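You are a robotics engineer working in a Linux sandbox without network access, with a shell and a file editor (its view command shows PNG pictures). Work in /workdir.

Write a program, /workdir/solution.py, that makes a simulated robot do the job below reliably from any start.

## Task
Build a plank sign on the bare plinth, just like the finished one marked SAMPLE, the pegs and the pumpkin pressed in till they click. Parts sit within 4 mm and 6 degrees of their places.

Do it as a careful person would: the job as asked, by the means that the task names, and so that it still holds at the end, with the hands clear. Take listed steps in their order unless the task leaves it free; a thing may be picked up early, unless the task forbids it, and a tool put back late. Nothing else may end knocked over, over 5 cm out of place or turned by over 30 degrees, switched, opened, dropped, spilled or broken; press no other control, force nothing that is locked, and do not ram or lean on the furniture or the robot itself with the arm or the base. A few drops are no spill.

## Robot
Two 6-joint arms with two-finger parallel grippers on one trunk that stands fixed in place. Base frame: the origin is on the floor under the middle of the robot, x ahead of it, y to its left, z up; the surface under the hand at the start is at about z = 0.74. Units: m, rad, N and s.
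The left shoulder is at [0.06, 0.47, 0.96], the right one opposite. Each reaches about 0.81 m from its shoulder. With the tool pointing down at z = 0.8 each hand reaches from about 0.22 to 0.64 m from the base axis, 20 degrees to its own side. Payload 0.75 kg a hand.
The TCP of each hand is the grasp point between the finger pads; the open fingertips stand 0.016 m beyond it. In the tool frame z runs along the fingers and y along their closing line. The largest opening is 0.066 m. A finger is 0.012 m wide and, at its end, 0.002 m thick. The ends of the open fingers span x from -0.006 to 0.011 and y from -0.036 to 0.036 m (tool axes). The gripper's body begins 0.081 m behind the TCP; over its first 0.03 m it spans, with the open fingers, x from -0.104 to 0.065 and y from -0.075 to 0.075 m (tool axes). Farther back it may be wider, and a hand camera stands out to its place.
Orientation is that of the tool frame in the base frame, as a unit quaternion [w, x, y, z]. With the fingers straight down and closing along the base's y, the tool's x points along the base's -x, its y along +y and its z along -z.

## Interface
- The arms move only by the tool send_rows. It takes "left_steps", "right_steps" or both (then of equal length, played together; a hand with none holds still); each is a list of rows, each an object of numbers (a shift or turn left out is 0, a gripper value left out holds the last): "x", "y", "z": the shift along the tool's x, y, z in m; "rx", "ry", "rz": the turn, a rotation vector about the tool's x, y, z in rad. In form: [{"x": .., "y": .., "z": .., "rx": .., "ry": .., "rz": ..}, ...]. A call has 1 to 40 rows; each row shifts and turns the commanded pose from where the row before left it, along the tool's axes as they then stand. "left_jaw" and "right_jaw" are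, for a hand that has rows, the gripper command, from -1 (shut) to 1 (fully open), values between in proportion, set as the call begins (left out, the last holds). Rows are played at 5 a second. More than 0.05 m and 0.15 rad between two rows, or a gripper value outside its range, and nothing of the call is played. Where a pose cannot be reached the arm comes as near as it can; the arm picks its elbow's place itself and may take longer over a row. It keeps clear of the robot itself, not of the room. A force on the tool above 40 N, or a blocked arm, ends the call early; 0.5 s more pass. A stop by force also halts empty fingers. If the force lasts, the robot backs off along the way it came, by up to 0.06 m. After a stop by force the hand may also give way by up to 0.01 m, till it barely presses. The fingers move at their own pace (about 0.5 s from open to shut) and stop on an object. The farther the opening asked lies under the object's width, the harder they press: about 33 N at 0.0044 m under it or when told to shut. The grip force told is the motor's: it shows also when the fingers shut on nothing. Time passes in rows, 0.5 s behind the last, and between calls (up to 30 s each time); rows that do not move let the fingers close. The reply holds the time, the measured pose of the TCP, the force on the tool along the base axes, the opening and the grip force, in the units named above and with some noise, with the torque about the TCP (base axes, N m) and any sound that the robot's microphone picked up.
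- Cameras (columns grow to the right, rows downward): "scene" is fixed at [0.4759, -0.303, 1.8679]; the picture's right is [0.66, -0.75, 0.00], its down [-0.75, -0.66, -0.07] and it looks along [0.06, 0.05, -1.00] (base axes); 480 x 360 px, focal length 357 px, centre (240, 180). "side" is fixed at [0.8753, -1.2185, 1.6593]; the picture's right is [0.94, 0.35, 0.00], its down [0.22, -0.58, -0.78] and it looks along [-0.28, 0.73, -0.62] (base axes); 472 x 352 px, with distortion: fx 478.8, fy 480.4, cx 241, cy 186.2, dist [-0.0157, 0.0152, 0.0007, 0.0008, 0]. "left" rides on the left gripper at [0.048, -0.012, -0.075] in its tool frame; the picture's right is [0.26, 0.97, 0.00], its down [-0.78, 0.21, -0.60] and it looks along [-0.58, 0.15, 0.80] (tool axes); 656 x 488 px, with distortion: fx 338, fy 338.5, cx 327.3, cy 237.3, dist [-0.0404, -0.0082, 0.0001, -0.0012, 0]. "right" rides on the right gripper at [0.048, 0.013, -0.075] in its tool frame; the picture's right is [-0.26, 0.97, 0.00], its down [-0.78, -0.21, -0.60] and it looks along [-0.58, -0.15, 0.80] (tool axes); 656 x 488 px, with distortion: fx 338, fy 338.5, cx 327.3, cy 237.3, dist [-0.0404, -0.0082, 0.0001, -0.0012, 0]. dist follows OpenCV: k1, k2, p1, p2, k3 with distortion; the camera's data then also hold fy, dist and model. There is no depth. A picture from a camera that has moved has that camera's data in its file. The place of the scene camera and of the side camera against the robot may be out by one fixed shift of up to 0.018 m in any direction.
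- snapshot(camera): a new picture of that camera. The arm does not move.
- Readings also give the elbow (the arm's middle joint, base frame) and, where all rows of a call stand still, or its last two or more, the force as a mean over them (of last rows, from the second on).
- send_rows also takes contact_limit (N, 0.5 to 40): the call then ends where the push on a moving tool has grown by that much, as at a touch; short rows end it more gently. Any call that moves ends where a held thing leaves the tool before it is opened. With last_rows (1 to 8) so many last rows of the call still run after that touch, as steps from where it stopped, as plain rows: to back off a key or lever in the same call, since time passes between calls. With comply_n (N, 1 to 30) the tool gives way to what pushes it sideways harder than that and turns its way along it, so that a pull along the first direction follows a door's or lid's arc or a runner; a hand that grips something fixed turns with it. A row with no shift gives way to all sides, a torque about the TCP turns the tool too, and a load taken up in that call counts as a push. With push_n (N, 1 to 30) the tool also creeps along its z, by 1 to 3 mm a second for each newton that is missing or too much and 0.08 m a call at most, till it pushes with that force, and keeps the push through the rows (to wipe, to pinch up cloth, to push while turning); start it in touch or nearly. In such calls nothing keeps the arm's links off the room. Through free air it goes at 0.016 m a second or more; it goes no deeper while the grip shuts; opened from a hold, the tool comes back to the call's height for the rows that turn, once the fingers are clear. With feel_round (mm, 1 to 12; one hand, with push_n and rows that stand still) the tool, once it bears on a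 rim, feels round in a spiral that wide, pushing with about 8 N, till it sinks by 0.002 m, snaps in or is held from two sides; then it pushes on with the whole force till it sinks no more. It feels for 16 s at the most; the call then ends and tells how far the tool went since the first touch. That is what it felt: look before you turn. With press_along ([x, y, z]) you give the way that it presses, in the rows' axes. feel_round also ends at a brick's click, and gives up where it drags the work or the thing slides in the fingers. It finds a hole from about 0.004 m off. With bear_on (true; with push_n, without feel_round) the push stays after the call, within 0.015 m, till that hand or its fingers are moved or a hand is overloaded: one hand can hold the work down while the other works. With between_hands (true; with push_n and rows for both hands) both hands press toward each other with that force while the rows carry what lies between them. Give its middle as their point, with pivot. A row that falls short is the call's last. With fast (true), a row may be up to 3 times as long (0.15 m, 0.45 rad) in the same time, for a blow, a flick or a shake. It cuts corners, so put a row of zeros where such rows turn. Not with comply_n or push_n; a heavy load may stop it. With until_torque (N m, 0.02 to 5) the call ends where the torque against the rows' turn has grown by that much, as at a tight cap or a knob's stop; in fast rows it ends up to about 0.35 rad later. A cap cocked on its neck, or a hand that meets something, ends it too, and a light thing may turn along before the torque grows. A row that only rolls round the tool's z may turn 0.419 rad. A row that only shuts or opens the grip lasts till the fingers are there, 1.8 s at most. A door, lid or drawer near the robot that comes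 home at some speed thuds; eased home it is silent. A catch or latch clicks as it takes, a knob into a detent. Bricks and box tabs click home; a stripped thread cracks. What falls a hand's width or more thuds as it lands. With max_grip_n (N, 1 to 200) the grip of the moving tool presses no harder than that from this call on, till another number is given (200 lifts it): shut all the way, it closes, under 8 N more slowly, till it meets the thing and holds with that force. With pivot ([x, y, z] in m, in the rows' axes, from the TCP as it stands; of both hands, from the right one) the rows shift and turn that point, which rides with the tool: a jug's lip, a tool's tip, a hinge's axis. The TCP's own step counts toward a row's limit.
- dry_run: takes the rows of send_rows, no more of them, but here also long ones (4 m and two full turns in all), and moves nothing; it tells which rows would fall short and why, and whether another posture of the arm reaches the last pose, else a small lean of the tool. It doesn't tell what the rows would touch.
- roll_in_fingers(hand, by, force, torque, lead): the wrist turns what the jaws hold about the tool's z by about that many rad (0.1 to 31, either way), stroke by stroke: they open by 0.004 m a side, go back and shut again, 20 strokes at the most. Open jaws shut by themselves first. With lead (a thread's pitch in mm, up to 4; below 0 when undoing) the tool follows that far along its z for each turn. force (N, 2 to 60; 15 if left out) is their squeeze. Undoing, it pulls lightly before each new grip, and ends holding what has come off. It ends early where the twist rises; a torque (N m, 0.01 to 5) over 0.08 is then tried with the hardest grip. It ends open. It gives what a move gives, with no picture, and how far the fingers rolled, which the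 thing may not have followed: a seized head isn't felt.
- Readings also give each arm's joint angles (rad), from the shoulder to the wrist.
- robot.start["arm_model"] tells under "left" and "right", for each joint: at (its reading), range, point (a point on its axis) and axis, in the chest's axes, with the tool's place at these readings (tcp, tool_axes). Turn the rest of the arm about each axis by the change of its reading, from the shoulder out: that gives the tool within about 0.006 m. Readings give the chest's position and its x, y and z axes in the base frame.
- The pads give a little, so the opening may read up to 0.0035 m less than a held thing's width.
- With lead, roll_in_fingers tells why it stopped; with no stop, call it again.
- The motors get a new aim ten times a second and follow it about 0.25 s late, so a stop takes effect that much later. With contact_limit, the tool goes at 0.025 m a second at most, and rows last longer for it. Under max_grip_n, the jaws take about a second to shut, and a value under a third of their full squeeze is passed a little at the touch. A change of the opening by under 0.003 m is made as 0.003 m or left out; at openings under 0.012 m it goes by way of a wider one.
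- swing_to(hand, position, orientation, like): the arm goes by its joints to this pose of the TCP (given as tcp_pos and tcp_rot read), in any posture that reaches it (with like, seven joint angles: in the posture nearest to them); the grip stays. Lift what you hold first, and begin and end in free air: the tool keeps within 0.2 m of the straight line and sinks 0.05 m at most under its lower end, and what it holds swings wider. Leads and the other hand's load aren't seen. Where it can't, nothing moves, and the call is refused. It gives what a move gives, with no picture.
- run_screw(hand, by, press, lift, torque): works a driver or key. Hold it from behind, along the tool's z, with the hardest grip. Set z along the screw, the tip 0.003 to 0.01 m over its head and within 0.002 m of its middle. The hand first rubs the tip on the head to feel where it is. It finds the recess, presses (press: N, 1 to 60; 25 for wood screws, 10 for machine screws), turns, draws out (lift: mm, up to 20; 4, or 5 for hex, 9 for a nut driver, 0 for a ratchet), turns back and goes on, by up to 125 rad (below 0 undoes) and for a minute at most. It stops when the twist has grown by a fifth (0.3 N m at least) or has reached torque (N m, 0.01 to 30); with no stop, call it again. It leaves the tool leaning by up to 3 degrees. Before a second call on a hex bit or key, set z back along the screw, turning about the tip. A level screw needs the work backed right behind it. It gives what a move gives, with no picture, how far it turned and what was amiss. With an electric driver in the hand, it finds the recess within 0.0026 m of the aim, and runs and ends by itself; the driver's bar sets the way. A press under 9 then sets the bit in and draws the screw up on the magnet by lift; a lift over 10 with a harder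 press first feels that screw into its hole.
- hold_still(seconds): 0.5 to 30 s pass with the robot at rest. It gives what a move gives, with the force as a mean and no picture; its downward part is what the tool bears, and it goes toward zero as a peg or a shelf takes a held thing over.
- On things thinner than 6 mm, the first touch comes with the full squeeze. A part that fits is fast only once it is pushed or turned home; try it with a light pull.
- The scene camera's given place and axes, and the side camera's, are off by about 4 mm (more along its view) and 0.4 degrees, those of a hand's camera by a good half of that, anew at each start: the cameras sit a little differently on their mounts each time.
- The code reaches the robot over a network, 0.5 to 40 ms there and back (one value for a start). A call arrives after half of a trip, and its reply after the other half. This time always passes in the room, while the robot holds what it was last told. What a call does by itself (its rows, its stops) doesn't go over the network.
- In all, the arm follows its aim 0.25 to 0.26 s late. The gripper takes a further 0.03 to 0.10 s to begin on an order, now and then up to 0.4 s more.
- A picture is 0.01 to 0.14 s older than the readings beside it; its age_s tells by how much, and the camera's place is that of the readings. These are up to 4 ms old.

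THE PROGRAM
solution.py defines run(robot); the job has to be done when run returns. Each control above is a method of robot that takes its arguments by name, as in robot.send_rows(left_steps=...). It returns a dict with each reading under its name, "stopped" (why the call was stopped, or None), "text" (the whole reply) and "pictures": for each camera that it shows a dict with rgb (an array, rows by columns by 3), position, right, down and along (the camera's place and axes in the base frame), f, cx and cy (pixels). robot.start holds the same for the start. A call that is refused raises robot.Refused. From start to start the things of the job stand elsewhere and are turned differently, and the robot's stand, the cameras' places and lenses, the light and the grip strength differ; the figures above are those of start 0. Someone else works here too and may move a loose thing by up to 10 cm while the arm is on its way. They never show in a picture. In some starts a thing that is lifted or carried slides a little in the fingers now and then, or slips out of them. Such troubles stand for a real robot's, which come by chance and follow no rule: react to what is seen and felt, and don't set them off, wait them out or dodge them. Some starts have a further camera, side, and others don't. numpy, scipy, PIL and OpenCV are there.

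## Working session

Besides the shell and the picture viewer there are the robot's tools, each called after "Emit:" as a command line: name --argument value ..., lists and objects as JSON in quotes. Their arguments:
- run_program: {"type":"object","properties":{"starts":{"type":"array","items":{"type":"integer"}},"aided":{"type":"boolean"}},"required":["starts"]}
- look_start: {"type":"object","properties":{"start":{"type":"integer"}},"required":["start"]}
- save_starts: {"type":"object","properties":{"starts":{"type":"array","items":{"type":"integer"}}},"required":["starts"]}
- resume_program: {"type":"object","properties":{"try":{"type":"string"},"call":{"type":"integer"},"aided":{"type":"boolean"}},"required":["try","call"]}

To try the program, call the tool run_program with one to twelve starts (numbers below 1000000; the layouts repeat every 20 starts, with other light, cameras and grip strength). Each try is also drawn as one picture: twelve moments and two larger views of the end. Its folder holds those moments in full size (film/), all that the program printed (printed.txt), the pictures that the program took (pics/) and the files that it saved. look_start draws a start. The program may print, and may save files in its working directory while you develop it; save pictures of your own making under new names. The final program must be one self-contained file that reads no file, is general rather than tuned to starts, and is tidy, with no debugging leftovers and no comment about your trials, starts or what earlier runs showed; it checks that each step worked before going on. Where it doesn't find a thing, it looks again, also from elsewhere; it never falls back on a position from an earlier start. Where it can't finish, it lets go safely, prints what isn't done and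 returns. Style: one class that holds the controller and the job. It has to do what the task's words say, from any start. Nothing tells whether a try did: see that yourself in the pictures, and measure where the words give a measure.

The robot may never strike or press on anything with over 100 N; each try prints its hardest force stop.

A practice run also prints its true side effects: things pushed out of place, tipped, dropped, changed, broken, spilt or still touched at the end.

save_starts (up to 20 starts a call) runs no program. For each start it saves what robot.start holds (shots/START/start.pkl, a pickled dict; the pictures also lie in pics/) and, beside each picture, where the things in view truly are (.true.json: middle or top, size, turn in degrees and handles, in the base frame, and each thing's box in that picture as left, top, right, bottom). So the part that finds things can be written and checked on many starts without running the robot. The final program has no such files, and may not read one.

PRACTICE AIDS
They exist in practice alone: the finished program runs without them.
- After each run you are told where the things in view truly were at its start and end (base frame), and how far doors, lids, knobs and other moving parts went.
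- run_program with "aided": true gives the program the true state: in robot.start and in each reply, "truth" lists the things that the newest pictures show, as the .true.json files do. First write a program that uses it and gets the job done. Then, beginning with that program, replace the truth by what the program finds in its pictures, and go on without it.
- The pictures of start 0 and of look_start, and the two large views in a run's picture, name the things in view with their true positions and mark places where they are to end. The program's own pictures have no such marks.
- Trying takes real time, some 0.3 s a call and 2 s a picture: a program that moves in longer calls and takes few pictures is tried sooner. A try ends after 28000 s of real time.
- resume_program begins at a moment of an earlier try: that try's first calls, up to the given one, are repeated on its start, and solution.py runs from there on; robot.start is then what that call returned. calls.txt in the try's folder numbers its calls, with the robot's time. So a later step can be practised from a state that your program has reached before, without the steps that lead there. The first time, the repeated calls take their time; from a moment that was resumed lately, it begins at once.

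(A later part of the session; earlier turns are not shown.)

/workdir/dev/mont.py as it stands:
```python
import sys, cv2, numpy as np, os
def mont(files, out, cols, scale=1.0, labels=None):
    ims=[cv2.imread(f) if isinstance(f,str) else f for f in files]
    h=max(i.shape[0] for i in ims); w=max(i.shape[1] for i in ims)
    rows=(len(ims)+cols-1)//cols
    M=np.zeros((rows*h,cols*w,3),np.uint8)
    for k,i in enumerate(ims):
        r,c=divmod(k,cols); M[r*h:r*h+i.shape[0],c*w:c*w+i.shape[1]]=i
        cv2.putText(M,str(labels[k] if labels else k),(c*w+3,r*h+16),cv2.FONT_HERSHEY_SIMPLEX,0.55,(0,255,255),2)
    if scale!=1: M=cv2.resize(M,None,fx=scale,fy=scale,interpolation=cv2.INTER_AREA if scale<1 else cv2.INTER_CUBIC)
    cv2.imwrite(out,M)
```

```bash
cd /workdir && cat src/d_state.py src/e_seeing.py
```

```text
class SignBuilder:
    """The controller and the job."""

    def __init__(self, robot):
        self.robot, self.reading = robot, robot.start
        self.rng = np.random.default_rng(0)
        self.nodes, self.things, self.cov = [], [], np.zeros((0, 0))
        self.lenses, self.grounds = dict(robot.start["pictures"]), {}
        self.scene = self.node(camera_pose(self.lenses["scene"]), [0.011] * 3 + [0.007] * 3)
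        self.arms, self.sounds, self.table, self.trouble, self.rack_drawn = {}, [], None, None, False
        for hand in HANDS:
            joints = robot.start["arm_model"][hand]
            shoulder = np.add(joints["point"][1], np.round(robot.start["chest position"], 2))
            camera = inv(self.read_tool(hand)) @ camera_pose(self.lenses[hand])
            arm = self.arms[hand] = Record(
                shoulder=shift(shoulder), camera=camera, held=None, hold=None, width=OPENING,
                sense=np.sign(joints["axis"][0][2]), bias=np.zeros(6), gain=1, anchored=False, free_at=0,
                base=self.node(shift(shoulder), [0.005] * 6),
                offsets=self.node(np.zeros(6), [0.03, 0.02, 0.02, 0.05, 0.05, 0.05]),
                slack=self.node(np.eye(4), SLACK), mount=self.node(camera, [0.0025] * 3 + [0.004] * 3))
            arm.q = arm.sent = angles(inv(arm.shoulder) @ self.read_tool(hand))
        self.sample, self.plinth = self.thing("sample", SAMPLE), self.thing("plinth", PLINTH)
        self.post_rack, self.plank_rack = self.thing("post rack", POST_RACK), self.thing("plank rack", PLANK_RACK)
        self.rail, self.pumpkin = self.thing("rail", RAIL), self.thing("pumpkin", PUMPKIN)
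        self.pegs = [self.thing("peg", PEG) for _ in range(2)]
        self.posts = [self.thing("post", PLAIN_POST) for _ in POST_SLOTS]
        self.planks = [self.thing("plank", PLANK) for _ in PLANK_SLOTS]
        for post, slot in zip(self.posts, POST_SLOTS):
            self.put(post, slot, (0.0005, 0.0005, 0.0001, 0.003, 0.003, 0.03), self.post_rack)
        for plank, slot in zip(self.planks, PLANK_SLOTS):
            self.put(plank, slot, (0.002, 0.0005, 0.0002, 0.01, 0.001, 0.004), self.plank_rack)

    # ------------------------------------------------------------ the estimate

    def node(self, value, spread):
        """Six more unknowns: a pose, or an arm's joint offsets."""
        size = len(self.cov)
        made = Record(value=value, slot=slice(size, size + 6), parent=None)
        self.cov = np.pad(self.cov, (0, 6))
        self.cov[made.slot, made.slot] = np.diag(np.square(spread))
        self.nodes.append(made)
        return made

    def thing(self, name, form):
        made = self.node(np.eye(4), np.zeros(6))
        vars(made).update(name=name, form=form, colour=None, home=None, lay=X,
                          known=False, fits=None, seated=False, tries=0, misses=0)
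        self.things.append(made)
        return made

    def put(self, thing, T, spread, parent=None, frame=None):
        """Takes a thing to be at T from now on, riding with a parent thing or hand."""
        thing.parent, thing.known = parent, True
        thing.value = inv(self.locate(parent)[0]) @ T
        if parent not in HANDS + (None,):
            thing.home = parent, thing.value
        self.cov[thing.slot] = self.cov[:, thing.slot] = 0
        self.doubt(thing, spread, shift(T[:3, 3]) if frame is None else frame)

    def doubt(self, thing, spread, frame):
        """Adds uncertainty to a thing's pose, along and about the axes of a frame."""
        root = adjoint(inv(self.where(thing)) @ frame) * spread
        self.cov[thing.slot, thing.slot] += root @ root.T

    def frames(self, hand, q=None):
        """Where the links and the tool truly are when the joints read q."""
        arm = self.arms[hand]
        frames = arm.base.value @ links((arm.q if q is None else q) + arm.offsets.value)
        frames[6] = frames[6] @ arm.slack.value
        return frames

    def tool(self, hand, q=None):
        return self.frames(hand, q)[6]

    def locate(self, what, q=None):
        """The pose of a thing or hand, and how the unknowns move it."""
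        if what is None:
            return np.eye(4), np.zeros((6, len(self.cov)))
        if isinstance(what, str):
            arm, frames, J = self.arms[what], self.frames(what, q), np.zeros((6, len(self.cov)))
            J[:, arm.base.slot], J[:, arm.offsets.slot] = adjoint(arm.base.value), screws(frames)
            J[:, arm.slack.slot] = adjoint(frames[6])
            return frames[6], J
        return self.chain(*self.locate(what.parent), what)

    @staticmethod
    def chain(T, J, node):
        T = T @ node.value
        J[:, node.slot] = adjoint(T)
        return T, J

    def where(self, thing):
        return self.locate(thing)[0]

    def eye(self, view):
        if view.camera == "scene":
            return self.locate(self.scene)
        return self.chain(*self.locate(view.camera, view.q), self.arms[view.camera].mount)

    def memory(self):
        return [(node.value, node.parent) for node in self.nodes], self.cov.copy()

    def recall(self, memory, change=None):
        """Goes back to a remembered estimate, plus a change of its unknowns."""
        self.cov = memory[1].copy()
        for node, (value, parent) in zip(self.nodes, memory[0]):
            if change is not None:
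                step = change[node.slot]
                value = value + step if value.ndim == 1 else value @ twist(step)
            node.value, node.parent = value, parent

    def read_tool(self, hand):
        w, x, y, z = self.reading[hand + "_tcp_rot"]
        return pose(Rotation.from_quat([x, y, z, w]).as_matrix(), self.reading[hand + "_tcp_pos"])

    def note(self, hand, T):
        """Takes in a tool reading; what was learned of the arm's slack fades as it moves."""
        arm = self.arms[hand]
        q = angles(inv(arm.shoulder) @ T)
        keep, slot = np.exp(-np.linalg.norm(q - arm.q) / 0.5), arm.slack.slot
        arm.q, arm.slack.value = q, twist(untwist(arm.slack.value) * keep)
        self.cov[slot] *= keep
        self.cov[:, slot] *= keep
        self.cov[slot, slot] += np.diag(np.square(SLACK)) * (1 - keep ** 2)

    def limbs(self, hand, q=None, width=None):
        """An arm's bodies, fingers first, as (shape, pose)."""
        frames = self.frames(hand, q)
        finger = shift(0, (self.arms[hand].width if width is None else width) / 2, 0)
        return [(FINGER, frames[6] @ finger), (FINGER, frames[6] @ MIRROR @ finger), (PALM, frames[6]),
                (LOWER_LINK, frames[3]), (UPPER_LINK, frames[1])]

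    def present(self, but=()):
        return [thing for thing in self.things
                if thing.known and getattr(thing.parent, "known", True) and not among(thing, but)]

    def placed(self, things):
        return [(thing.form, self.where(thing)) for thing in things]

    def blinds(self, view):
        """The planes of all that can hide something from a view."""
        limbs = [limb for hand in HANDS
                 for limb in (self.limbs(hand, view.q, view.width) if hand == view.camera else self.limbs(hand))]
        things = [grown(planes_of([(form, T)]), -0.3 * form.radius if form.pieces else -0.0003)
                  for form, T in self.placed(self.present())]
        return np.vstack(things + [grown(planes_of(limbs), 0.0015), ROOM.planes[1:]])

    # ------------------------------------------------------------ seeing

    def snap(self, camera):
        return self.view_of(camera, self.robot.snapshot(camera=camera)["pictures"][camera])

    def view_of(self, camera, picture):
        view = Record(camera=camera, lens=picture, rgb=np.float32(picture["rgb"]), edges={}, tint=None)
        if camera in HANDS:
            arm = self.arms[camera]
            self.note(camera, camera_pose(picture) @ inv(arm.camera))
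            view.q, view.width = arm.q, arm.width
        return view

    def outline(self, view, things, spacing=5):
        """Points on the things' visible edges, and how the unknowns move them in the picture."""
        lens, (C, moves_eye), blinds, columns = view.lens, self.eye(view), self.blinds(view), []
        for owner, thing in enumerate(things):
            T, moves_thing = self.locate(thing)
            M = inv(C) @ T
            points, steps, edge, slop = contour(thing.form, inv(M)[:3, 3])
            pixels = project(lens, move(M, points))
            along = project(lens, move(M, points + steps)) - pixels
            length = np.linalg.norm(along, axis=1) * in_picture(lens, move(M, points))
            run = np.cumsum(length)
            keep = np.flatnonzero(run // spacing > (run - length) // spacing)
            keep = keep[~hidden(C[:3, 3], move(T, points[keep]), blinds)] if len(keep) else keep
            if len(keep):
                near = move(M, points[keep])
                flow = np.stack([project(lens, near + 1e-5 * axis) - pixels[keep] for axis in (X, Y, Z)], -1) * 1e5
                levers = np.where(slop[keep, None] > ROUGH, M[:3, 3], near)
                rows = np.concatenate([flow, np.cross(levers[:, None], flow)], -1)
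                columns.append((pixels[keep], unit(along[keep])[:, ::-1] * (1, -1),
                                rows @ (adjoint(inv(C)) @ (moves_thing - moves_eye)),
                                slop[keep] * lens["f"] / near[:, 2],
                                np.bincount(edge[keep])[edge[keep]], np.full(len(keep), owner)))
        if not columns:
            return None
        pixels, normals, flow, slop, fellows, owner = map(np.concatenate, zip(*columns))
        owned = np.eye(len(things))[owner]
        outward = ((pixels - owned @ (owned.T @ pixels / np.maximum(owned.sum(0), 1)[:, None])) * normals).sum(1)
        return Record(pixels=pixels, normals=normals, flow=flow, slop=slop, owner=owner,
                      swell=0.4 * np.sign(outward)[:, None] * owned,
                      across=np.einsum("ni,nij->nj", normals, flow),
                      weight=1 / ((0.35 ** 2 + slop ** 2) * np.maximum(1, fellows * spacing / 18)))

    def snap_to_edges(self, view, marks):
        """The likely change of the unknowns that lays an outline on the picture's edges."""
        some = self.rng.permutation(len(marks.pixels))[:250]
        values, vectors = np.linalg.eigh(self.cov)
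        root = vectors * np.sqrt(np.maximum(values, 0))
        _, sizes, ways = np.linalg.svd(marks.across[some] @ root / np.sqrt(len(some)), full_matrices=False)
        if sizes[0] < 1.2:
            return np.zeros(len(self.cov))
        ways = root @ ways[sizes > 0.6].T
        flow, sizes = marks.flow[some] @ ways, sizes[sizes > 0.6]
        slant = np.round(np.arctan2(*marks.normals[some].T[::-1]) / np.pi * 8).astype(int) % 8
        best, spread = np.zeros(len(sizes)), np.ones(len(sizes))
        for blur in (6, 2) if sizes[0] > 6 else (2,):
            strength = self.edge_strength(view, blur)

            def score(guesses):
                at = np.round(marks.pixels[some] + np.einsum("nij,mj->mni", flow, guesses)).astype(int)
                at = np.clip(at, 0, np.subtract(strength.shape[1::-1], 1))
                return strength[at[..., 1], at[..., 0], slant].mean(1) * np.exp(-0.01 * (guesses ** 2).sum(1))

            best = climb(score, best, spread, self.rng, 3000 if blur == 6 else 1000)[0]
            spread = np.minimum(1, 4 / sizes)
        return ways @ best

    @staticmethod
    def edge_strength(view, blur):
        if not view.edges:
            view.edges[0] = edge_maps(view.rgb)
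        if blur not in view.edges:
            smooth = cv2.GaussianBlur(view.edges[0], (0, 0), blur)
            view.edges[blur] = smooth - cv2.blur(smooth, (8 * blur + 1,) * 2)
        return view.edges[blur]

    def fit(self, view, things, search=True):
        """Updates the estimate by one picture; for each thing, its points and the share that fit."""
        before, marks = self.memory(), self.outline(view, things)
        if marks is None or len(marks.pixels) < 8:
            return np.zeros(len(things), int), np.zeros(len(things))
        identity = np.eye(len(self.cov))
        change = self.snap_to_edges(view, marks) if search else np.zeros(len(identity))
        for reach in (5, 3, 2):
            self.recall(before, change)
            marks = self.outline(view, things) or marks
            offsets, power = find_edges(view.rgb, marks.pixels, marks.normals, reach + 1)
            offsets = offsets + (marks.across @ change)[:, None]
            scale, each = (reach / 3 + marks.slop)[:, None], np.arange(len(power))
            for _ in range(4):
                miss = offsets - (marks.across @ change)[:, None]
                nearness = 1 / (1 + (miss / scale) ** 2)
                chosen = each, (np.sqrt(power) * nearness).argmax(1)
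                told = weighed(marks, marks.weight * (power[chosen] > 0) * nearness[chosen] ** 2)
                gain = told @ marks.across @ self.cov
                change = self.cov @ np.linalg.solve(identity + gain, told @ offsets[chosen])
        self.recall(before, change)
        self.cov -= self.cov @ np.linalg.solve(identity + gain, gain)
        self.cov = (self.cov + self.cov.T) / 2
        fitting = (power[chosen] > 0) & (np.abs(miss[chosen]) < 0.9 + 1.2 * marks.slop)
        count, fitted, whole = (np.bincount(marks.owner, weights, len(things))
                                for weights in (None, fitting / (0.5 + marks.slop), 1 / (0.5 + marks.slop)))
        return count, fitted / np.maximum(whole, 1e-9)

    def tint_of(self, view):
        """The picture's tints against the table's."""
        if view.tint is None:
            tint = tints(view.rgb)
            spots = self.free_spots(view, 0.015)
            if len(spots) < 30:
                spots = self.free_spots(view, 0.004)
            if len(spots) >= 30:
                seen = sample(tint, project(view.lens, move(inv(self.eye(view)[0]), spots)))
                self.grounds[view.camera] = np.median(seen[seen[:, 0] <= np.percentile(seen[:, 0], 60)], 0)
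            view.tint = tint - self.grounds.get(view.camera, self.grounds["scene"])
        return view.tint

    def shown(self, view, points):
        """Those of the points that a picture shows, as far as known things tell."""
        C = self.eye(view)[0]
        points = points[in_picture(view.lens, move(inv(C), points))]
        return points[~hidden(C[:3, 3], points, self.blinds(view))] if len(points) else points

    def tints_at(self, view, points):
        points = move(inv(self.eye(view)[0]), self.shown(view, points))
        return sample(self.tint_of(view), project(view.lens, points)) if len(points) else points

    def free_spots(self, view, pitch):
        spots = itertools.product(np.arange(0.2, 0.95, pitch), np.arange(-0.76, 0.7, pitch), [TABLE])
        return self.shown(view, np.array(list(spots)))

    def stain(self, view, colour):
        """Where a picture shows a colour that no known thing accounts for."""
        image, C = likeness(self.tint_of(view), colour), inv(self.eye(view)[0])
        for thing in self.present():
            points = move(C @ self.where(thing), thing.form.cloud)
            plain = thing.form.solids[0].colour in {DARK, TAN} - {colour} and thing is not self.sample
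            if not plain and points[:, 2].min() > 0.02:
                cv2.fillConvexPoly(image, cv2.convexHull(np.int32(project(view.lens, points) + 0.5)), 0)
        return image

    def candidates(self, view, parts, spots, count):
        """Likely (score, x, y, yaw) of a thing that rests like this, by its colours alone."""
        C, groups = inv(self.eye(view)[0]), probes(parts, self.rng)
        maps = {colour: self.stain(view, colour) for colour in {group[0] for group in groups}}

        def score(guesses):
            turned = np.exp(1j * guesses[:, 2:])
            total = 0
            for colour, points, weights in groups:
                at = turned * (points[:, 0] + 1j * points[:, 1]) + guesses[:, :1] + 1j * guesses[:, 1:2]
                at = np.stack([at.real, at.imag, np.broadcast_to(TABLE + points[:, 2], at.shape)], -1)
                total = total + sample(maps[colour], project(view.lens, move(C, at))) @ weights
            return total

        colour, points, _ = groups[0]
        size = np.ptp(points, axis=0).max()
        around = spots[:, None] + (0, 0, points[:, 2].mean()) + 0.12 * size * np.array([0 * X, X, Y, -X, -Y])
        spots = spots[sample(maps[colour], project(view.lens, move(C, around))).mean(1) > 0.15][:, :2]
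        if not len(spots):
            return []
        guesses = np.c_[np.repeat(spots, 24, 0), np.tile(np.arange(24) * np.pi / 12, len(spots))]
        marks, found = np.concatenate([score(part) for part in np.array_split(guesses, 1 + len(guesses) // 5000)]), []
        for _ in range(count):
            start = guesses[marks.argmax()]
            best, mark = climb(score, start, (0.006, 0.006, 0.12), self.rng, 300, 3)
            found.append((mark, *best))
            apart = np.hypot(*(guesses[:, :2] - start[:2]).T) > max(0.03, 0.2 * size)
            marks[~apart & (np.abs(wrap(guesses[:, 2] - start[2])) < 0.7)] = -9
        return sorted(found, reverse=True)

    def family(self, thing):
        return [thing] + [other for other in self.things if other.known and other.parent is thing]

    def find(self, view, thing):
        """Searches a picture for a thing that rests on the table, with all it carries."""
        family = self.family(thing)
        places = [np.eye(4)] + [other.value for other in family[1:]]
        spots, crowded = self.free_spots(view, 0.008), 0.04 * sum(member.seated for member in family)
        options = [(0.45, thing.value)] if thing.value[2, 3] > 0 else []
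        for rest in thing.form.rests:
            parts = [(member.form, rest @ T, member.colour) for member, T in zip(family, places)]
            options += [(mark + crowded, flat(x, y, yaw) @ rest)
                        for mark, x, y, yaw in self.candidates(view, parts, spots, 5)]
        before, tried = self.memory(), []
        for mark, T in sorted(options, key=lambda option: -option[0])[:8]:
            if mark > 0.25:
                self.put(thing, T, (0.009, 0.009, 0.0002, 0.001, 0.001, 0.05))
                count, share = self.fit(view, family)
                tried.append((mark + count @ share / max(count.sum(), 25), self.where(thing)))
                self.recall(before)
        mark, T = max(tried, key=lambda option: option[0], default=(0, None))
        if mark < 1.15:
            thing.known = False
            return False
        if thing is self.plank_rack and T[0, 1] < 0:
            T = T @ turn(np.pi * Z)
        self.put(thing, T, (0.05, 0.05, 0.0002, 0.001, 0.001, 0.2))
        self.fit(view, family, search=False)
        self.doubt(thing, NUDGE / 4, shift(T[:3, 3]))
        return True

    def try_fit(self, view, things, spread=None, enough=GOOD_FIT):
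        """Keeps a fit only if it is good: True, False, or None if too little is in sight."""
        before = self.memory()
        if spread is not None:
            T, parent = self.where(things[0]), things[0].parent
            self.doubt(things[0], spread, self.tool(parent) if parent in HANDS else T if parent else shift(T[:3, 3]))
        count, share = self.fit(view, things)
        if count.sum() >= 14 and count @ share / count.sum() > enough:
            return True
        self.recall(before)
        return False if count.sum() >= 25 else None

    def painted(self, view, plank):
        """Whether a plank's top shows its own colour rather than the rack's."""
        seen = self.tints_at(view, move(self.where(plank), np.linspace(-0.09 * X, 0.09 * X, 40) + (PLANK_HIGH + 0.001) * Z))
        if plank.colour is None or not len(seen):
            return True
        own, rack = (np.linalg.norm((seen - colour)[:, :2], axis=1) for colour in (np.multiply(0.85, plank.colour), TAN))
        return np.mean(own < rack) > 0.5

    def fit_tipped(self, view, plank):
        """Fits a racked plank, upright or tipped either way in its slot; the answer is that of try_fit."""
        before, tried, misfits = self.memory(), [], 0
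        for lean in (0, TIPPED, -TIPPED):
            plank.value = plank.home[1] @ turn(lean * X, 0.004 * Z)
            self.doubt(plank, LEAN, self.where(plank))
            (count,), (share,) = self.fit(view, [plank])
            if count >= 14 and share > FAIR_FIT and self.painted(view, plank):
                tried.append((share, self.memory()))
            misfits += count >= 25
            self.recall(before)
        if tried:
            self.recall(max(tried, key=lambda option: option[0])[1])
        return bool(tried) if tried or misfits == 3 else None

    def study(self, view):
        """Updates the estimate by a picture and notes, for each thing in sight, whether it fits."""
        apart = [thing for thing in self.present() if thing.form.pieces or thing.parent in HANDS]
        rigid = self.present(but=apart + [self.sample])
        before = self.memory()
        count, share = self.fit(view, rigid)
        strays = []
        for thing, points, part in zip(rigid, count, share):
            thing.fits = True if points >= 14 and part > GOOD_FIT else None
            members = [among(other, self.family(thing)) for other in rigid]
            if points and part < GOOD_FIT or count[members] @ share[members] < GOOD_FIT * count[members].sum():
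                strays.append(thing)
        if strays:
            self.recall(before)
            good = [thing for thing in rigid if not among(thing, strays) and not among(thing.parent, strays)]
            if not self.try_fit(view, good):
                for thing in good:
                    thing.fits = None
        for thing in sorted(strays, key=lambda stray: stray.parent is not None):
            if thing.parent is None:
                family = [other for other in rigid if among(other, self.family(thing))]
                enough = 0.55 if thing is self.plank_rack else GOOD_FIT
                thing.fits = self.try_fit(view, family, NUDGE) or self.try_fit(view, [thing], NUDGE, enough)
            elif thing.parent.fits is False:
                thing.fits = False
            elif thing.parent is self.plank_rack:
                thing.fits = self.try_fit(view, [thing]) or self.fit_tipped(view, thing)
            else:
                thing.fits = (self.try_fit(view, [thing]) or self.try_fit(view, [thing], PLAY)
                              or self.try_fit(view, [thing], enough=FAIR_FIT))
        for thing in apart:
            thing.fits = None if thing.parent == view.camera else self.try_fit(view, [thing])
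            if thing.fits is False and thing.parent in HANDS:
                thing.fits = (self.try_fit(view, [thing], SLIDE + 2 * thing.form.roll)
                              or self.try_fit(view, [thing], enough=FAIR_FIT))
            elif thing.fits is False:
                thing.fits = self.try_fit(view, [thing], PLAY if thing.seated else TUMBLE / 2)
        return view

    def resting_poses(self, view, thing, spots):
        """How a part may rest at these spots, by its colours, the likeliest first."""
        options = [(mark, flat(x, y, yaw) @ rest) for rest in thing.form.rests
                   for mark, x, y, yaw in self.candidates(view, [(thing.form, rest, thing.colour)], spots, 3)]
        return [T for mark, T in sorted(options, key=lambda option: -option[0]) if mark > 0.2]

    def triangulate(self, views, thing, spots):
        """Guesses at a peg or the pumpkin over these spots, however it leans, from its colours in several views."""
        def matches(points, body, blur=1):
            maps = [likeness(self.tint_of(view), body.colour) for view in views]
            maps = [cv2.GaussianBlur(image, (0, 0), blur) - cv2.blur(image, (6 * blur + 19,) * 2) for image in maps]
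            return np.array([sample(image, project(view.lens, move(inv(self.eye(view)[0]), points)))
                             for image, view in zip(maps, views)])

        form, axes, found = thing.form, unit(self.rng.normal(size=(600, 3))), [Z]
        heads = spots[:, None] + np.outer(np.arange(0.012, 0.07, 0.003), Z)
        marks = np.maximum(matches(heads, form.solids[0], int(800 * form.radius)), 0.01).prod(0)
        head = heads[marks >= 0.85 * marks.max()].mean(0)
        axes = axes[head[2] + form.tip * axes[:, 2] > TABLE - 0.005]
        marks = sum(matches(head + axes[:, None] * np.linspace(*body.points[:2, 2], 7)[1:-1, None], body).mean((0, 2))
                    for body in form.solids[1:])
        for axis in axes[np.argsort(-marks)]:
            if len(found) < 5 and (np.dot(found, axis) < 0.85).all():
                found.append(axis)
        return [shift(head) @ turn(swing(Z, axis)) for axis in found]

    def cover(self, views, thing, poses):
        """For each pose of a long part, one near it, leaning or not, that covers its colour in all the views."""
        body, beads = thing.form.solids[0], self.rng.permutation(thing.form.beads)[:80]
        middle, size = body.points.mean(0), np.ptp(body.points, axis=0)
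        edges = beads[:, :3] - middle
        points = np.vstack([0.85 * edges, edges + 0.005 * (beads[:, 6:9] + beads[:, 9:12])])
        maps = [(view.lens, inv(self.eye(view)[0]), self.stain(view, thing.colour or body.colour)) for view in views]
        for T in poses:
            def score(guesses):
                at = move(T, middle + guesses[:, None, :3] + points @ Rotation.from_rotvec(-guesses[:, 3:]).as_matrix())
                shown = sum(sample(image, project(lens, move(C, at))) for lens, C, image in maps) / len(maps)
                return shown @ np.repeat([1, -0.6], 80) / 80 - 30 * np.maximum(0, TABLE - at[:, :80, 2].min(1))

            best = climb(score, np.zeros(6), np.r_[[0.015] * 3, 0.15 + 0.5 * (size > 0.1)], self.rng, 2000, 8)[0]
            yield T @ shift(best[:3]) @ turn(best[3:], middle)

    def fit_part(self, views, thing, spots):
        """Settles on the guess at a loose part that fits all the views best."""
        before, tried, planes = self.memory(), [], self.obstacles(but=[thing])
        poses = [T for view in views for T in self.resting_poses(view, thing, spots)[:3]]
        poses += self.triangulate(views, thing, spots) if thing.form.pieces else list(self.cover(views, thing, poses))
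        spread = TUMBLE if thing.form.pieces else TUMBLE / 2
        for T in poses:
            self.put(thing, T, 0 * spread)
            for k, view in enumerate(views + views):
                self.doubt(thing, spread / 6 if k else spread, shift(self.middle(thing)))
                self.fit(view, [thing])
            count, share = np.hstack([self.fit(view, [thing], search=False) for view in views])
            colours = np.mean([self.colour_match(view, thing) for view in views])
            sunk = max(0, -0.003 - gap(thing.form, self.where(thing), planes))
            if count.sum() >= 25 and count @ share / count.sum() > GOOD_FIT and colours > 0.3 and sunk < 0.006:
                tried.append((count @ share / count.sum() + colours + np.log(count.sum()) / 4 - 50 * sunk, self.memory()))
            self.recall(before)
        if tried:
            self.recall(max(tried, key=lambda option: option[0])[1])
        return bool(tried)

    def colour_match(self, view, thing):
        """How well the middle of a thing's bodies shows the colours they should have."""
        M, marks = inv(self.eye(view)[0]) @ self.where(thing), []
        for body in thing.form.solids:
            middle = body.points.mean(0)
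            points = move(M, middle + 0.5 * (body.points - middle))
            tint = sample(self.tint_of(view), project(view.lens, points))
            marks.append(likeness(tint, thing.colour or body.colour).mean())
        return np.average(marks, weights=[2, 2, 1][:len(marks)])

    def read_groove(self, view, post):
        """Turns the estimate of a standing post to the quarter whose groove fits; whether that was clear."""
        upright, votes, post.form = post.value, np.zeros(4), POST
        for quarter in range(4):
            post.value = upright @ turn(quarter * np.pi / 2 * Z)
            marks = self.outline(view, [post], spacing=3)
            if marks is not None:
                offsets, power = find_edges(view.rgb, marks.pixels, marks.normals, 2.5)
                votes[quarter] = (2 * ((power > 0) & (np.abs(offsets) < 1)).any(1) - 1) @ marks.weight
        post.value = upright
        self.rename(post, turn(votes.argmax() * np.pi / 2 * Z))
        post.form = POST if votes.max() - np.sort(votes)[-2] > 70 else PLAIN_POST
        return post.form is POST

    def rename(self, thing, symmetry):
        """Swaps a thing's pose for one in which it looks much the same."""
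        thing.value, A = thing.value @ symmetry, adjoint(inv(symmetry))
        self.cov[thing.slot] = A @ self.cov[thing.slot]
        self.cov[:, thing.slot] = self.cov[:, thing.slot] @ A.T
```

```bash
cd /workdir/dev && cat m.py z2.py | head -40; python m.py 052_start151 3 0.75 353 357 370 372 394 403
```

```text
import sys,glob
from mont import mont
run=glob.glob(f'/workdir/runs/{sys.argv[1]}*')[0]; cols=int(sys.argv[2]); sc=float(sys.argv[3])
fs=[]
for a in sys.argv[4:]:
    if '-' in a:
        lo,hi=map(int,a.split('-')); fs+=[f for f in sorted(glob.glob(run+'/v*.jpg')) if lo<=int(f.split('/')[-1][1:].split('_')[0])<=hi]
    else: fs+=sorted(glob.glob(run+'/v%03d*.jpg'%int(a)))
mont(fs,'/workdir/dev/a.png',cols,sc,[f.split('/')[-1][:-4] for f in fs])
import sys,glob,cv2,numpy as np
run=glob.glob(f'/workdir/runs/{sys.argv[1]}*')[0]; x0,y0,x1,y1=map(int,sys.argv[2].split(',')); sc=float(sys.argv[3]); cols=int(sys.argv[4])
ims=[]
for a in sys.argv[5:]:
    f=sorted(glob.glob(run+'/v%03d*.jpg'%int(a)))[0]
    im=cv2.resize(cv2.imread(f)[y0:y1,x0:x1],None,fx=sc,fy=sc,interpolation=cv2.INTER_CUBIC); cv2.putText(im,a,(4,16),0,.6,(0,255,255),2); ims.append(im)
while len(ims)%cols: ims.append(0*ims[0])
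cv2.imwrite('/workdir/dev/a.png',np.vstack([np.hstack(ims[i:i+cols]) for i in range(0,len(ims),cols)]))
```

View /workdir/dev/a.png

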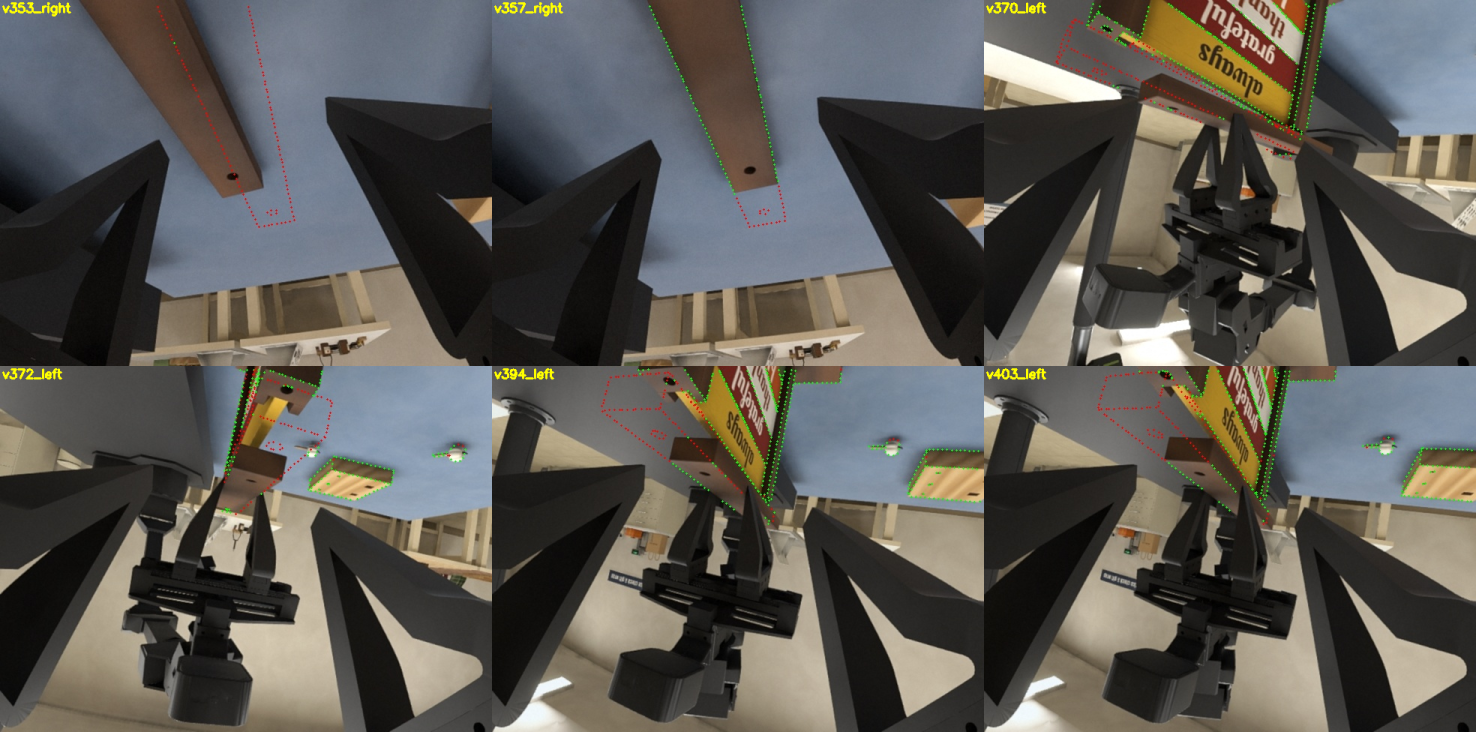

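```bash
cd /workdir/dev && python m.py 052_start151 2 1 355 383; cd ..; cat src/g_survey.py; grep -n "^[A-Z_, ]* = " src/[abc]_*.py | cut -c1-170
```

```text
    # ------------------------------------------------------------ finding things

    def middle(self, thing):
        return move(self.where(thing), (thing.form.cloud.min(0) + thing.form.cloud.max(0)) / 2)

    def nearer_hand(self, place):
        """The hand nearer to a place, unless only the other is free."""
        return min(HANDS, key=lambda hand: np.linalg.norm(place - self.arms[hand].shoulder[:3, 3]) + bool(self.arms[hand].held))

    def overview(self):
        """A scene picture with the arms out of the way."""
        for hand in HANDS:
            self.rest(hand)
        return self.snap("scene")

    def table_top(self, view):
        """A map of the table, as far as a picture shows it."""
        cells = np.stack(np.meshgrid(np.arange(MAP_SIZE[1]), np.arange(MAP_SIZE[0])), -1)
        points = move(inv(self.eye(view)[0]), np.dstack([cells * CELL + MAP_CORNER, np.full(MAP_SIZE, TABLE)]))
        plain = np.linalg.norm(sample(self.tint_of(view), project(view.lens, points)), axis=2) < 0.2
        plain = cv2.erode(np.uint8(plain & in_picture(view.lens, points)), np.ones((3, 3)))
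        _, labels, stats, _ = cv2.connectedComponentsWithStats(plain)
        outline = cv2.convexHull(np.int32(cells[labels == 1 + stats[1:, cv2.CC_STAT_AREA].argmax()]))
        return cv2.fillConvexPoly(np.zeros(MAP_SIZE, np.uint8), outline, 1)

    def sweeps(self):
        """Hand pictures of the whole table, for what the scene picture doesn't show."""
        for x, y in ((0.35, -0.45), (0.6, -0.45), (0.35, -0.15), (0.6, -0.15), (0.35, 0.15), (0.65, 0.25)):
            target = np.array([x, y, TABLE])
            hand = self.nearer_hand(target)
            planes = self.obstacles()
            postures = [q for q in self.viewpoints(hand, target, (0.38,)) if self.room(hand, q, planes) > 0.06]
            if postures and self.arms[hand].held is None:
                yield self.look_from(hand, min(postures, key=strain))

    def search(self, thing, overview):
        """Finds a thing, first in the scene picture and then from nearer by."""
        find = self.find_part if among(thing, self.parts()) else self.find
        if not any(find(view, thing) for view in itertools.chain([overview], self.sweeps())):
            raise Trouble(f"the {thing.name} is nowhere to be seen")

    def parts(self):
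        return self.posts + self.planks + [self.rail] + self.pegs + [self.pumpkin]

    def need(self, *things):
        """Looks for those of the things whose place isn't known: where they last stood, then everywhere."""
        for thing in things:
            if thing is None or thing.known:
                continue
            thing.form = {"post": PLAIN_POST, "plank": PLANK}.get(thing.name, thing.form)
            if not self.at_home(thing):
                self.search(thing, self.overview())
                if thing.form is PLANK:
                    self.orient(thing)
                elif not among(thing, self.parts()) and not self.confirm(thing, views=2):
                    self.lose(thing)

    def at_home(self, thing):
        """Whether a part is seen in the rack or the sign where it last stood."""
        if thing.home:
            parent, place = thing.home
            self.need(parent)
            self.put(thing, self.where(parent) @ place, PLAY, parent)
            if not self.confirm(thing, views=2):
                thing.parent, thing.known, thing.home = None, False, None
        return thing.known

    def lose(self, thing):
        """Gives up the estimate of a thing, or of what it rides on if that has moved."""
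        if thing.parent in HANDS:
            self.arms[thing.parent].held = None
        elif thing.parent is not None and thing.parent.fits is False:
            thing = thing.parent
        thing.lay = self.where(thing)[:3, 0]
        thing.parent, thing.known, thing.seated = None, False, False
        raise Trouble(f"the {thing.name} is not where it should be")

    def find_part(self, view, thing):
        """Searches a picture for a loose part, and looks at likely places from several sides."""
        knob, places = bool(thing.form.pieces), []
        for T in self.resting_poses(view, thing, self.free_spots(view, 0.006)):
            if all(np.linalg.norm(T[:2, 3] - U[:2, 3]) > (0.04 if knob else 0.1) for U in places):
                places.append(T)
        for T in places[:3]:
            self.put(thing, T, 2.5 * TUMBLE)
            steps = np.linspace(-1, 1, 15) * (0.042 if knob else 0.1)
            spots = np.array(list(itertools.product(steps, steps, [TABLE]))) + self.middle(thing) * (1, 1, 0)
            hand, around, found = self.nearer_hand(self.middle(thing)), [], False
            while len(around) < 3 - knob or found and knob and len(around) < 4 and self.shaft_points(around, thing) < 10:
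                q = self.best_view(hand, [thing], self.middle(thing), (0.2, 0.26) if knob else (0.28, 0.34),
                                   unlike=(around or [None])[-1])
                if q is None:
                    break
                thing.known = False
                around.append(self.look_from(hand, q))
                found = len(around) >= 3 - knob and self.fit_part(around, thing, spots)
            thing.known = found
            if found:
                return True
        return False

    def shaft_points(self, views, thing):
        outlines = [self.outline(view, [thing]) for view in views]
        return sum((marks.slop < 0.4 * marks.slop.max()).sum() for marks in outlines if marks)

    def confirm(self, thing, hand=None, views=1):
        """Looks at a thing till it has fitted so many pictures; the last of them, or None."""
        view, hand = None, hand or self.nearer_hand(self.middle(thing))
        for _ in range(views + 1):
            view = self.look(hand, self.family(thing), self.middle(thing), unlike=view)
            views -= bool(view and thing.fits)
            if not views:
                return view
        return None

    def survey(self):
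        """Finds all things, learns the arms' errors and reads the sample."""
        first = [self.view_of(hand, self.lenses[hand]) for hand in HANDS]
        for hand in HANDS:
            self.follow(hand, [self.resting(hand)])
        overview = self.overview()
        self.table = self.table_top(overview)
        large = (self.sample, self.post_rack, self.plank_rack, self.plinth, self.rail)
        missing = [thing for thing in large if not self.find(overview, thing)]
        for view in first:
            self.study(view)
        for thing in missing:
            self.search(thing, overview)
        self.persist(self.calibrate, "left", self.plank_rack)
        self.persist(self.sort_planks)
        self.persist(self.calibrate, "right", self.post_rack)
        for post in self.posts:
            self.persist(self.find_groove, post)
        self.study(overview)
        for thing in [self.pumpkin] + self.pegs:
            self.attempt(self.search, thing, overview)

    def calibrate(self, hand, rack):
        """Learns an arm's errors from four views of the large things."""
        view = None
        self.rest(OTHER[hand])
        for thing in (rack, self.plinth, rack, self.rail):
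            view = self.look(hand, self.present(but=[self.sample]), self.middle(thing), (0.28, 0.35), unlike=view)

    def find_groove(self, post):
        self.need(post.parent, post)
        view, top = None, move(self.where(post), (POST_TOP - 0.02) * Z)
        for _ in range(4):
            view = self.look(self.nearer_hand(top), [post], top, (0.17, 0.22), unlike=view)
            if view and post.fits and self.read_groove(view, post):
                return
        if post.fits is False:
            self.lose(post)
        raise Trouble("a post's groove can't be made out")

    def face(self, view, T):
        """The tints, row by row, of the front of a plank at T, or None if too little of it shows."""
        points = [(x, -0.0052, z) for z in np.linspace(0.008, 0.03, 6) for x in np.linspace(-0.08, 0.08, 33)]
        seen = self.tints_at(view, move(T, points))
        return seen if len(seen) >= 50 and unit((self.eye(view)[0] - T)[:3, 3]) @ T[:3, 1] < -0.25 else None

    def orient(self, plank):
        """Tells a fallen plank's ends by the way it lay before, and its front by the lettering."""
        over = turn(np.pi * X, PLANK_HIGH / 2 * Z)
        if self.where(plank)[:3, 0] @ plank.lay < 0:
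            self.rename(plank, turn(np.pi * Z))
        _, back, top = self.where(plank)[2, :3]
        standing = abs(top) > 0.8
        if top < 0 if standing else back > 0:
            self.rename(plank, over)
        if not standing:
            middle, front = self.middle(plank), -self.where(plank)[:3, 1]
            view = self.look(self.nearer_hand(middle), [plank], middle, facing=front)
            seen = self.face(view, self.where(plank)) if view and plank.fits else None
            if seen is None:
                self.lose(plank)
            plank.form = FACE_UP if np.mean(np.linalg.norm(np.diff(seen, axis=0), axis=1) > 0.1) > 0.08 else FACE_DOWN
            if plank.form is FACE_DOWN:
                self.rename(plank, over)

    def sight_sample(self, view):
        """Fits the sample, of which there is only a rough model, to a picture; whether that worked."""
        before = self.memory()
        for spread in (NUDGE, NUDGE / 3, NUDGE / 6):
            self.doubt(self.sample, spread, shift(self.middle(self.sample)))
            count, share = self.fit(view, [self.sample])
        if count[0] < 25 or share[0] < 0.55:
            self.recall(before)
            return False
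        return True

    def paints(self, thing, slots):
        """The tints of the fronts of planks at these places in a thing, from as many views as it takes."""
        if not thing.known:
            self.search(thing, self.overview())
        found, view = [None] * len(slots), None
        for _ in range(5):
            T = self.where(thing)
            target = move(T, np.mean([slot[:3, 3] for slot, paint in zip(slots, found) if paint is None], 0) + 0.018 * Z)
            hand = self.nearer_hand(target)
            view = self.look(hand, self.family(thing), target, (0.3, 0.38, 0.46), facing=-T[:3, 1],
                             unlike=None if thing.fits else view)
            if view and thing is self.sample:
                thing.fits = self.sight_sample(view)
            for k, slot in enumerate(slots):
                if found[k] is None and view and thing.fits:
                    found[k] = self.face(view, self.where(thing) @ slot)
            if all(paint is not None for paint in found):
                return found
        if thing.fits is False:
            self.lose(thing)
        raise Trouble(f"the colours on the {thing.name} can't be made out")

    def sort_planks(self):
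        """Puts the planks in the order of the sample's, from the bottom up."""
        wanted = self.paints(self.sample, [plank_place(k) for k in range(PLANKS)])
        racked = self.paints(self.plank_rack, [plank.value for plank in self.planks])
        cast = np.mean([a.mean(0) - b.mean(0) for a, b in zip(wanted, racked)], 0)
        apart = [[np.linalg.norm(a[:, None] - b - cast, axis=2).mean() for b in racked] for a in wanted]
        for plank, seen in zip(self.planks, racked):
            plank.colour = tuple(np.median(seen, 0))
        self.planks = [self.planks[k] for k in linear_sum_assignment(apart)[1]]
src/a_geometry.py:19:X, Y, Z = np.eye(3)
src/a_geometry.py:20:HANDS = ("left", "right")
src/a_geometry.py:21:OTHER = {"left": "right", "right": "left"}
src/a_geometry.py:22:TABLE = 0.74
src/a_geometry.py:23:CELL, MAP_CORNER, MAP_SIZE = 0.004, (0, -0.8), (400, 260)
src/a_geometry.py:24:SLACK = np.array([0.0005] * 3 + [0.002] * 3)
src/a_geometry.py:25:NUDGE = np.array([0.01, 0.01, 0, 0, 0, 0.08])
src/a_geometry.py:26:PLAY = np.array([0.002, 0.002, 0.002, 0.02, 0.02, 0.03])
src/a_geometry.py:27:LEAN = np.array([0.002, 0.001, 0.0005, 0.05, 0.005, 0.005])
src/a_geometry.py:28:SLIP = np.array([0.003, 0.0003, 0.003, 0.005, 0.06, 0.005])
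src/a_geometry.py:29:SLIDE = np.array([0.008, 0.0005, 0.008, 0.01, 0.2, 0.01])
src/a_geometry.py:30:ROLL = np.array([0, 0, 0, 0.06, 0, 0.06])
src/a_geometry.py:31:TUMBLE = np.array([0.004, 0.004, 0.005, 0.2, 0.2, 0.2])
src/a_geometry.py:32:RACK_PULL, FAR_PLANK, TIPPED = 0.038, 2.9, 0.38
src/a_geometry.py:33:GOOD_FIT, FAIR_FIT, ROUGH, BLOCKED, HOPELESS = 0.7, 0.6, 0.0005, 8.0, 20
src/a_geometry.py:60:    T = np.eye(4)
src/a_geometry.py:72:    R = cv2.Rodrigues(np.asarray(vector, float))[0]
src/a_geometry.py:112:    A = np.zeros((6, 6))
src/a_geometry.py:120:UPPER_ARM, CRANK, FOREARM, WRIST = np.hypot(0.3, 0.06), np.arctan2(0.06, 0.3), 0.3, 0.1997
src/a_geometry.py:121:FLANGE = turn(np.pi / 2 * Y) @ shift(0, 0, WRIST)
src/a_geometry.py:122:LOWEST = np.array([-2.6, -1.5, 0.42, -2.9, 0.22, -2.95])
src/a_geometry.py:123:HIGHEST = np.array([2.6, 1.23, 2.7, 2.9, 2.0, 2.95])
src/a_geometry.py:124:AIM_RANGE = np.array([[-3.04, -1.8, 0.36, -3.04, 0.1, -3.04], [3.04, 1.21, 3.09, 3.04, 2.18, 3.04]])
src/a_geometry.py:125:STIFFNESS = np.array([180, 170, 290, 70, 110, 25])
src/a_geometry.py:153:    M = fore.reshape(fore.shape[:-1] + (3, 3)) @ T[..., :3, :3]
src/b_shapes.py:4:FACES = 14
src/b_shapes.py:6:DARK, TAN, CREAM = (0.74, 0.02, -0.18), (0.8, -0.16, -0.03), (0.3, -0.05, 0.12)
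src/b_shapes.py:7:SHADE, ORANGE = (0.55, 0.0, -0.62), (1.45, 0.06, -0.12)
src/b_shapes.py:95:PLINTH_TOP, SOCKET_X, SOCKET_Y, SOCKET_HALF = 0.026, 0.1, 0.022, 0.0095
src/b_shapes.py:96:POST_TOP, POST_HALF, TENON, TENON_HALF = 0.181, 0.013, 0.022, 0.009
src/b_shapes.py:97:PLANK_HALF, PLANK_HIGH, PLANKS = 0.095, 0.036, 5
src/b_shapes.py:98:RAIL_HALF, PEG_X, POST_HOLE, PUMPKIN_AT = 0.008, 0.104, -0.004, (0.085, -0.026)
src/b_shapes.py:99:RAIL_Z = PLINTH_TOP + POST_TOP + RAIL_HALF
src/b_shapes.py:100:MOUTH = [(0.013, -0.0072), (0.004, -0.0072), (0.004, 0.0072), (0.013, 0.0072)]
src/b_shapes.py:102:PLINTH = shape([block(0.135, 0.05, 0, PLINTH_TOP, DARK)]
src/b_shapes.py:107:PLAIN_POST = shape([block(POST_HALF, POST_HALF, 0, POST_TOP, DARK), block(TENON_HALF, TENON_HALF, -TENON, 0, TAN)],
src/b_shapes.py:109:POST = shape(PLAIN_POST.solids,
src/b_shapes.py:115:PLANK = shape([block(PLANK_HALF, 0.004, 0, PLANK_HIGH)],
src/b_shapes.py:117:RAIL = shape([block(0.125, 0.016, -RAIL_HALF, RAIL_HALF, DARK)],
src/b_shapes.py:121:PEG = knob(0.0157, 0.0107, 0.0338, 0.007, CREAM)
src/b_shapes.py:122:PUMPKIN = knob(0.0227, 0.0155, 0.021, 0.01, ORANGE)
src/b_shapes.py:123:PLANK_SLOTS = [shift(0, 0.052 * (k - 2), 0.006) for k in range(PLANKS)]
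src/b_shapes.py:124:PLANK_RACK = shape([block(0.105, 0.12, 0, 0.013, TAN)],
src/b_shapes.py:127:POST_RACK = shape([block(0.1, 0.08, 0, 0.036, TAN)],
src/b_shapes.py:130:SOCKETS = [shift(-SOCKET_X, SOCKET_Y, PLINTH_TOP), shift(SOCKET_X, SOCKET_Y, PLINTH_TOP) @ turn(np.pi * Z)]
src/b_shapes.py:131:POST_SLOTS = [shift(x, 0.05, 0.036) for x in (-0.045, 0.045)]
src/b_shapes.py:132:SAMPLE = shape([block(0.135, 0.05, 0, PLINTH_TOP, DARK),
src/b_shapes.py:156:FACE_UP, FACE_DOWN = (Record(**{**vars(PLANK), "rests": [grounded(PLANK, turn(angle * X))]})
src/b_shapes.py:159:OPENING, SPARE = 0.066, 0.014
src/b_shapes.py:160:FINGER = shape([solid([(x, y, 0.016) for x in (-0.003, 0.0105) for y in (0, 0.0025)]
src/b_shapes.py:163:PALM = shape([box((-0.037, 0.027), (-0.075, 0.075), (-0.098, -0.076)),
src/b_shapes.py:167:LOWER_LINK = shape([box((-FOREARM - 0.03, 0.025), (-0.036, 0.036), (-0.036, 0.036))])
src/b_shapes.py:168:UPPER_LINK = shape([box((-0.07, 0.03), (-0.045, 0.045), (-0.12, UPPER_ARM + 0.03))])
src/b_shapes.py:169:PLATFORM = shape([box((-0.4, 0.19), (-0.9, 0.9), (0.7, 0.84))], spacing=1)
src/b_shapes.py:170:ROOM = shape([box((-0.4, 1.5), (-1.2, 1.2), (0.5, TABLE))] + PLATFORM.solids, spacing=1)
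src/b_shapes.py:171:BOARD = shape([block(SOCKET_X + POST_HALF, POST_HALF, 0, RAIL_Z, y=SOCKET_Y)], spacing=0.02)
src/b_shapes.py:172:MIRROR = np.diag([1.0, -1, 1, 1])
src/b_shapes.py:201:    T = pose(axes, point) @ shift(-pinch)
src/b_shapes.py:275:        T = pointing((form.half_height + 0.003) * Z, 0, tilt) @ shift(-tip)
```

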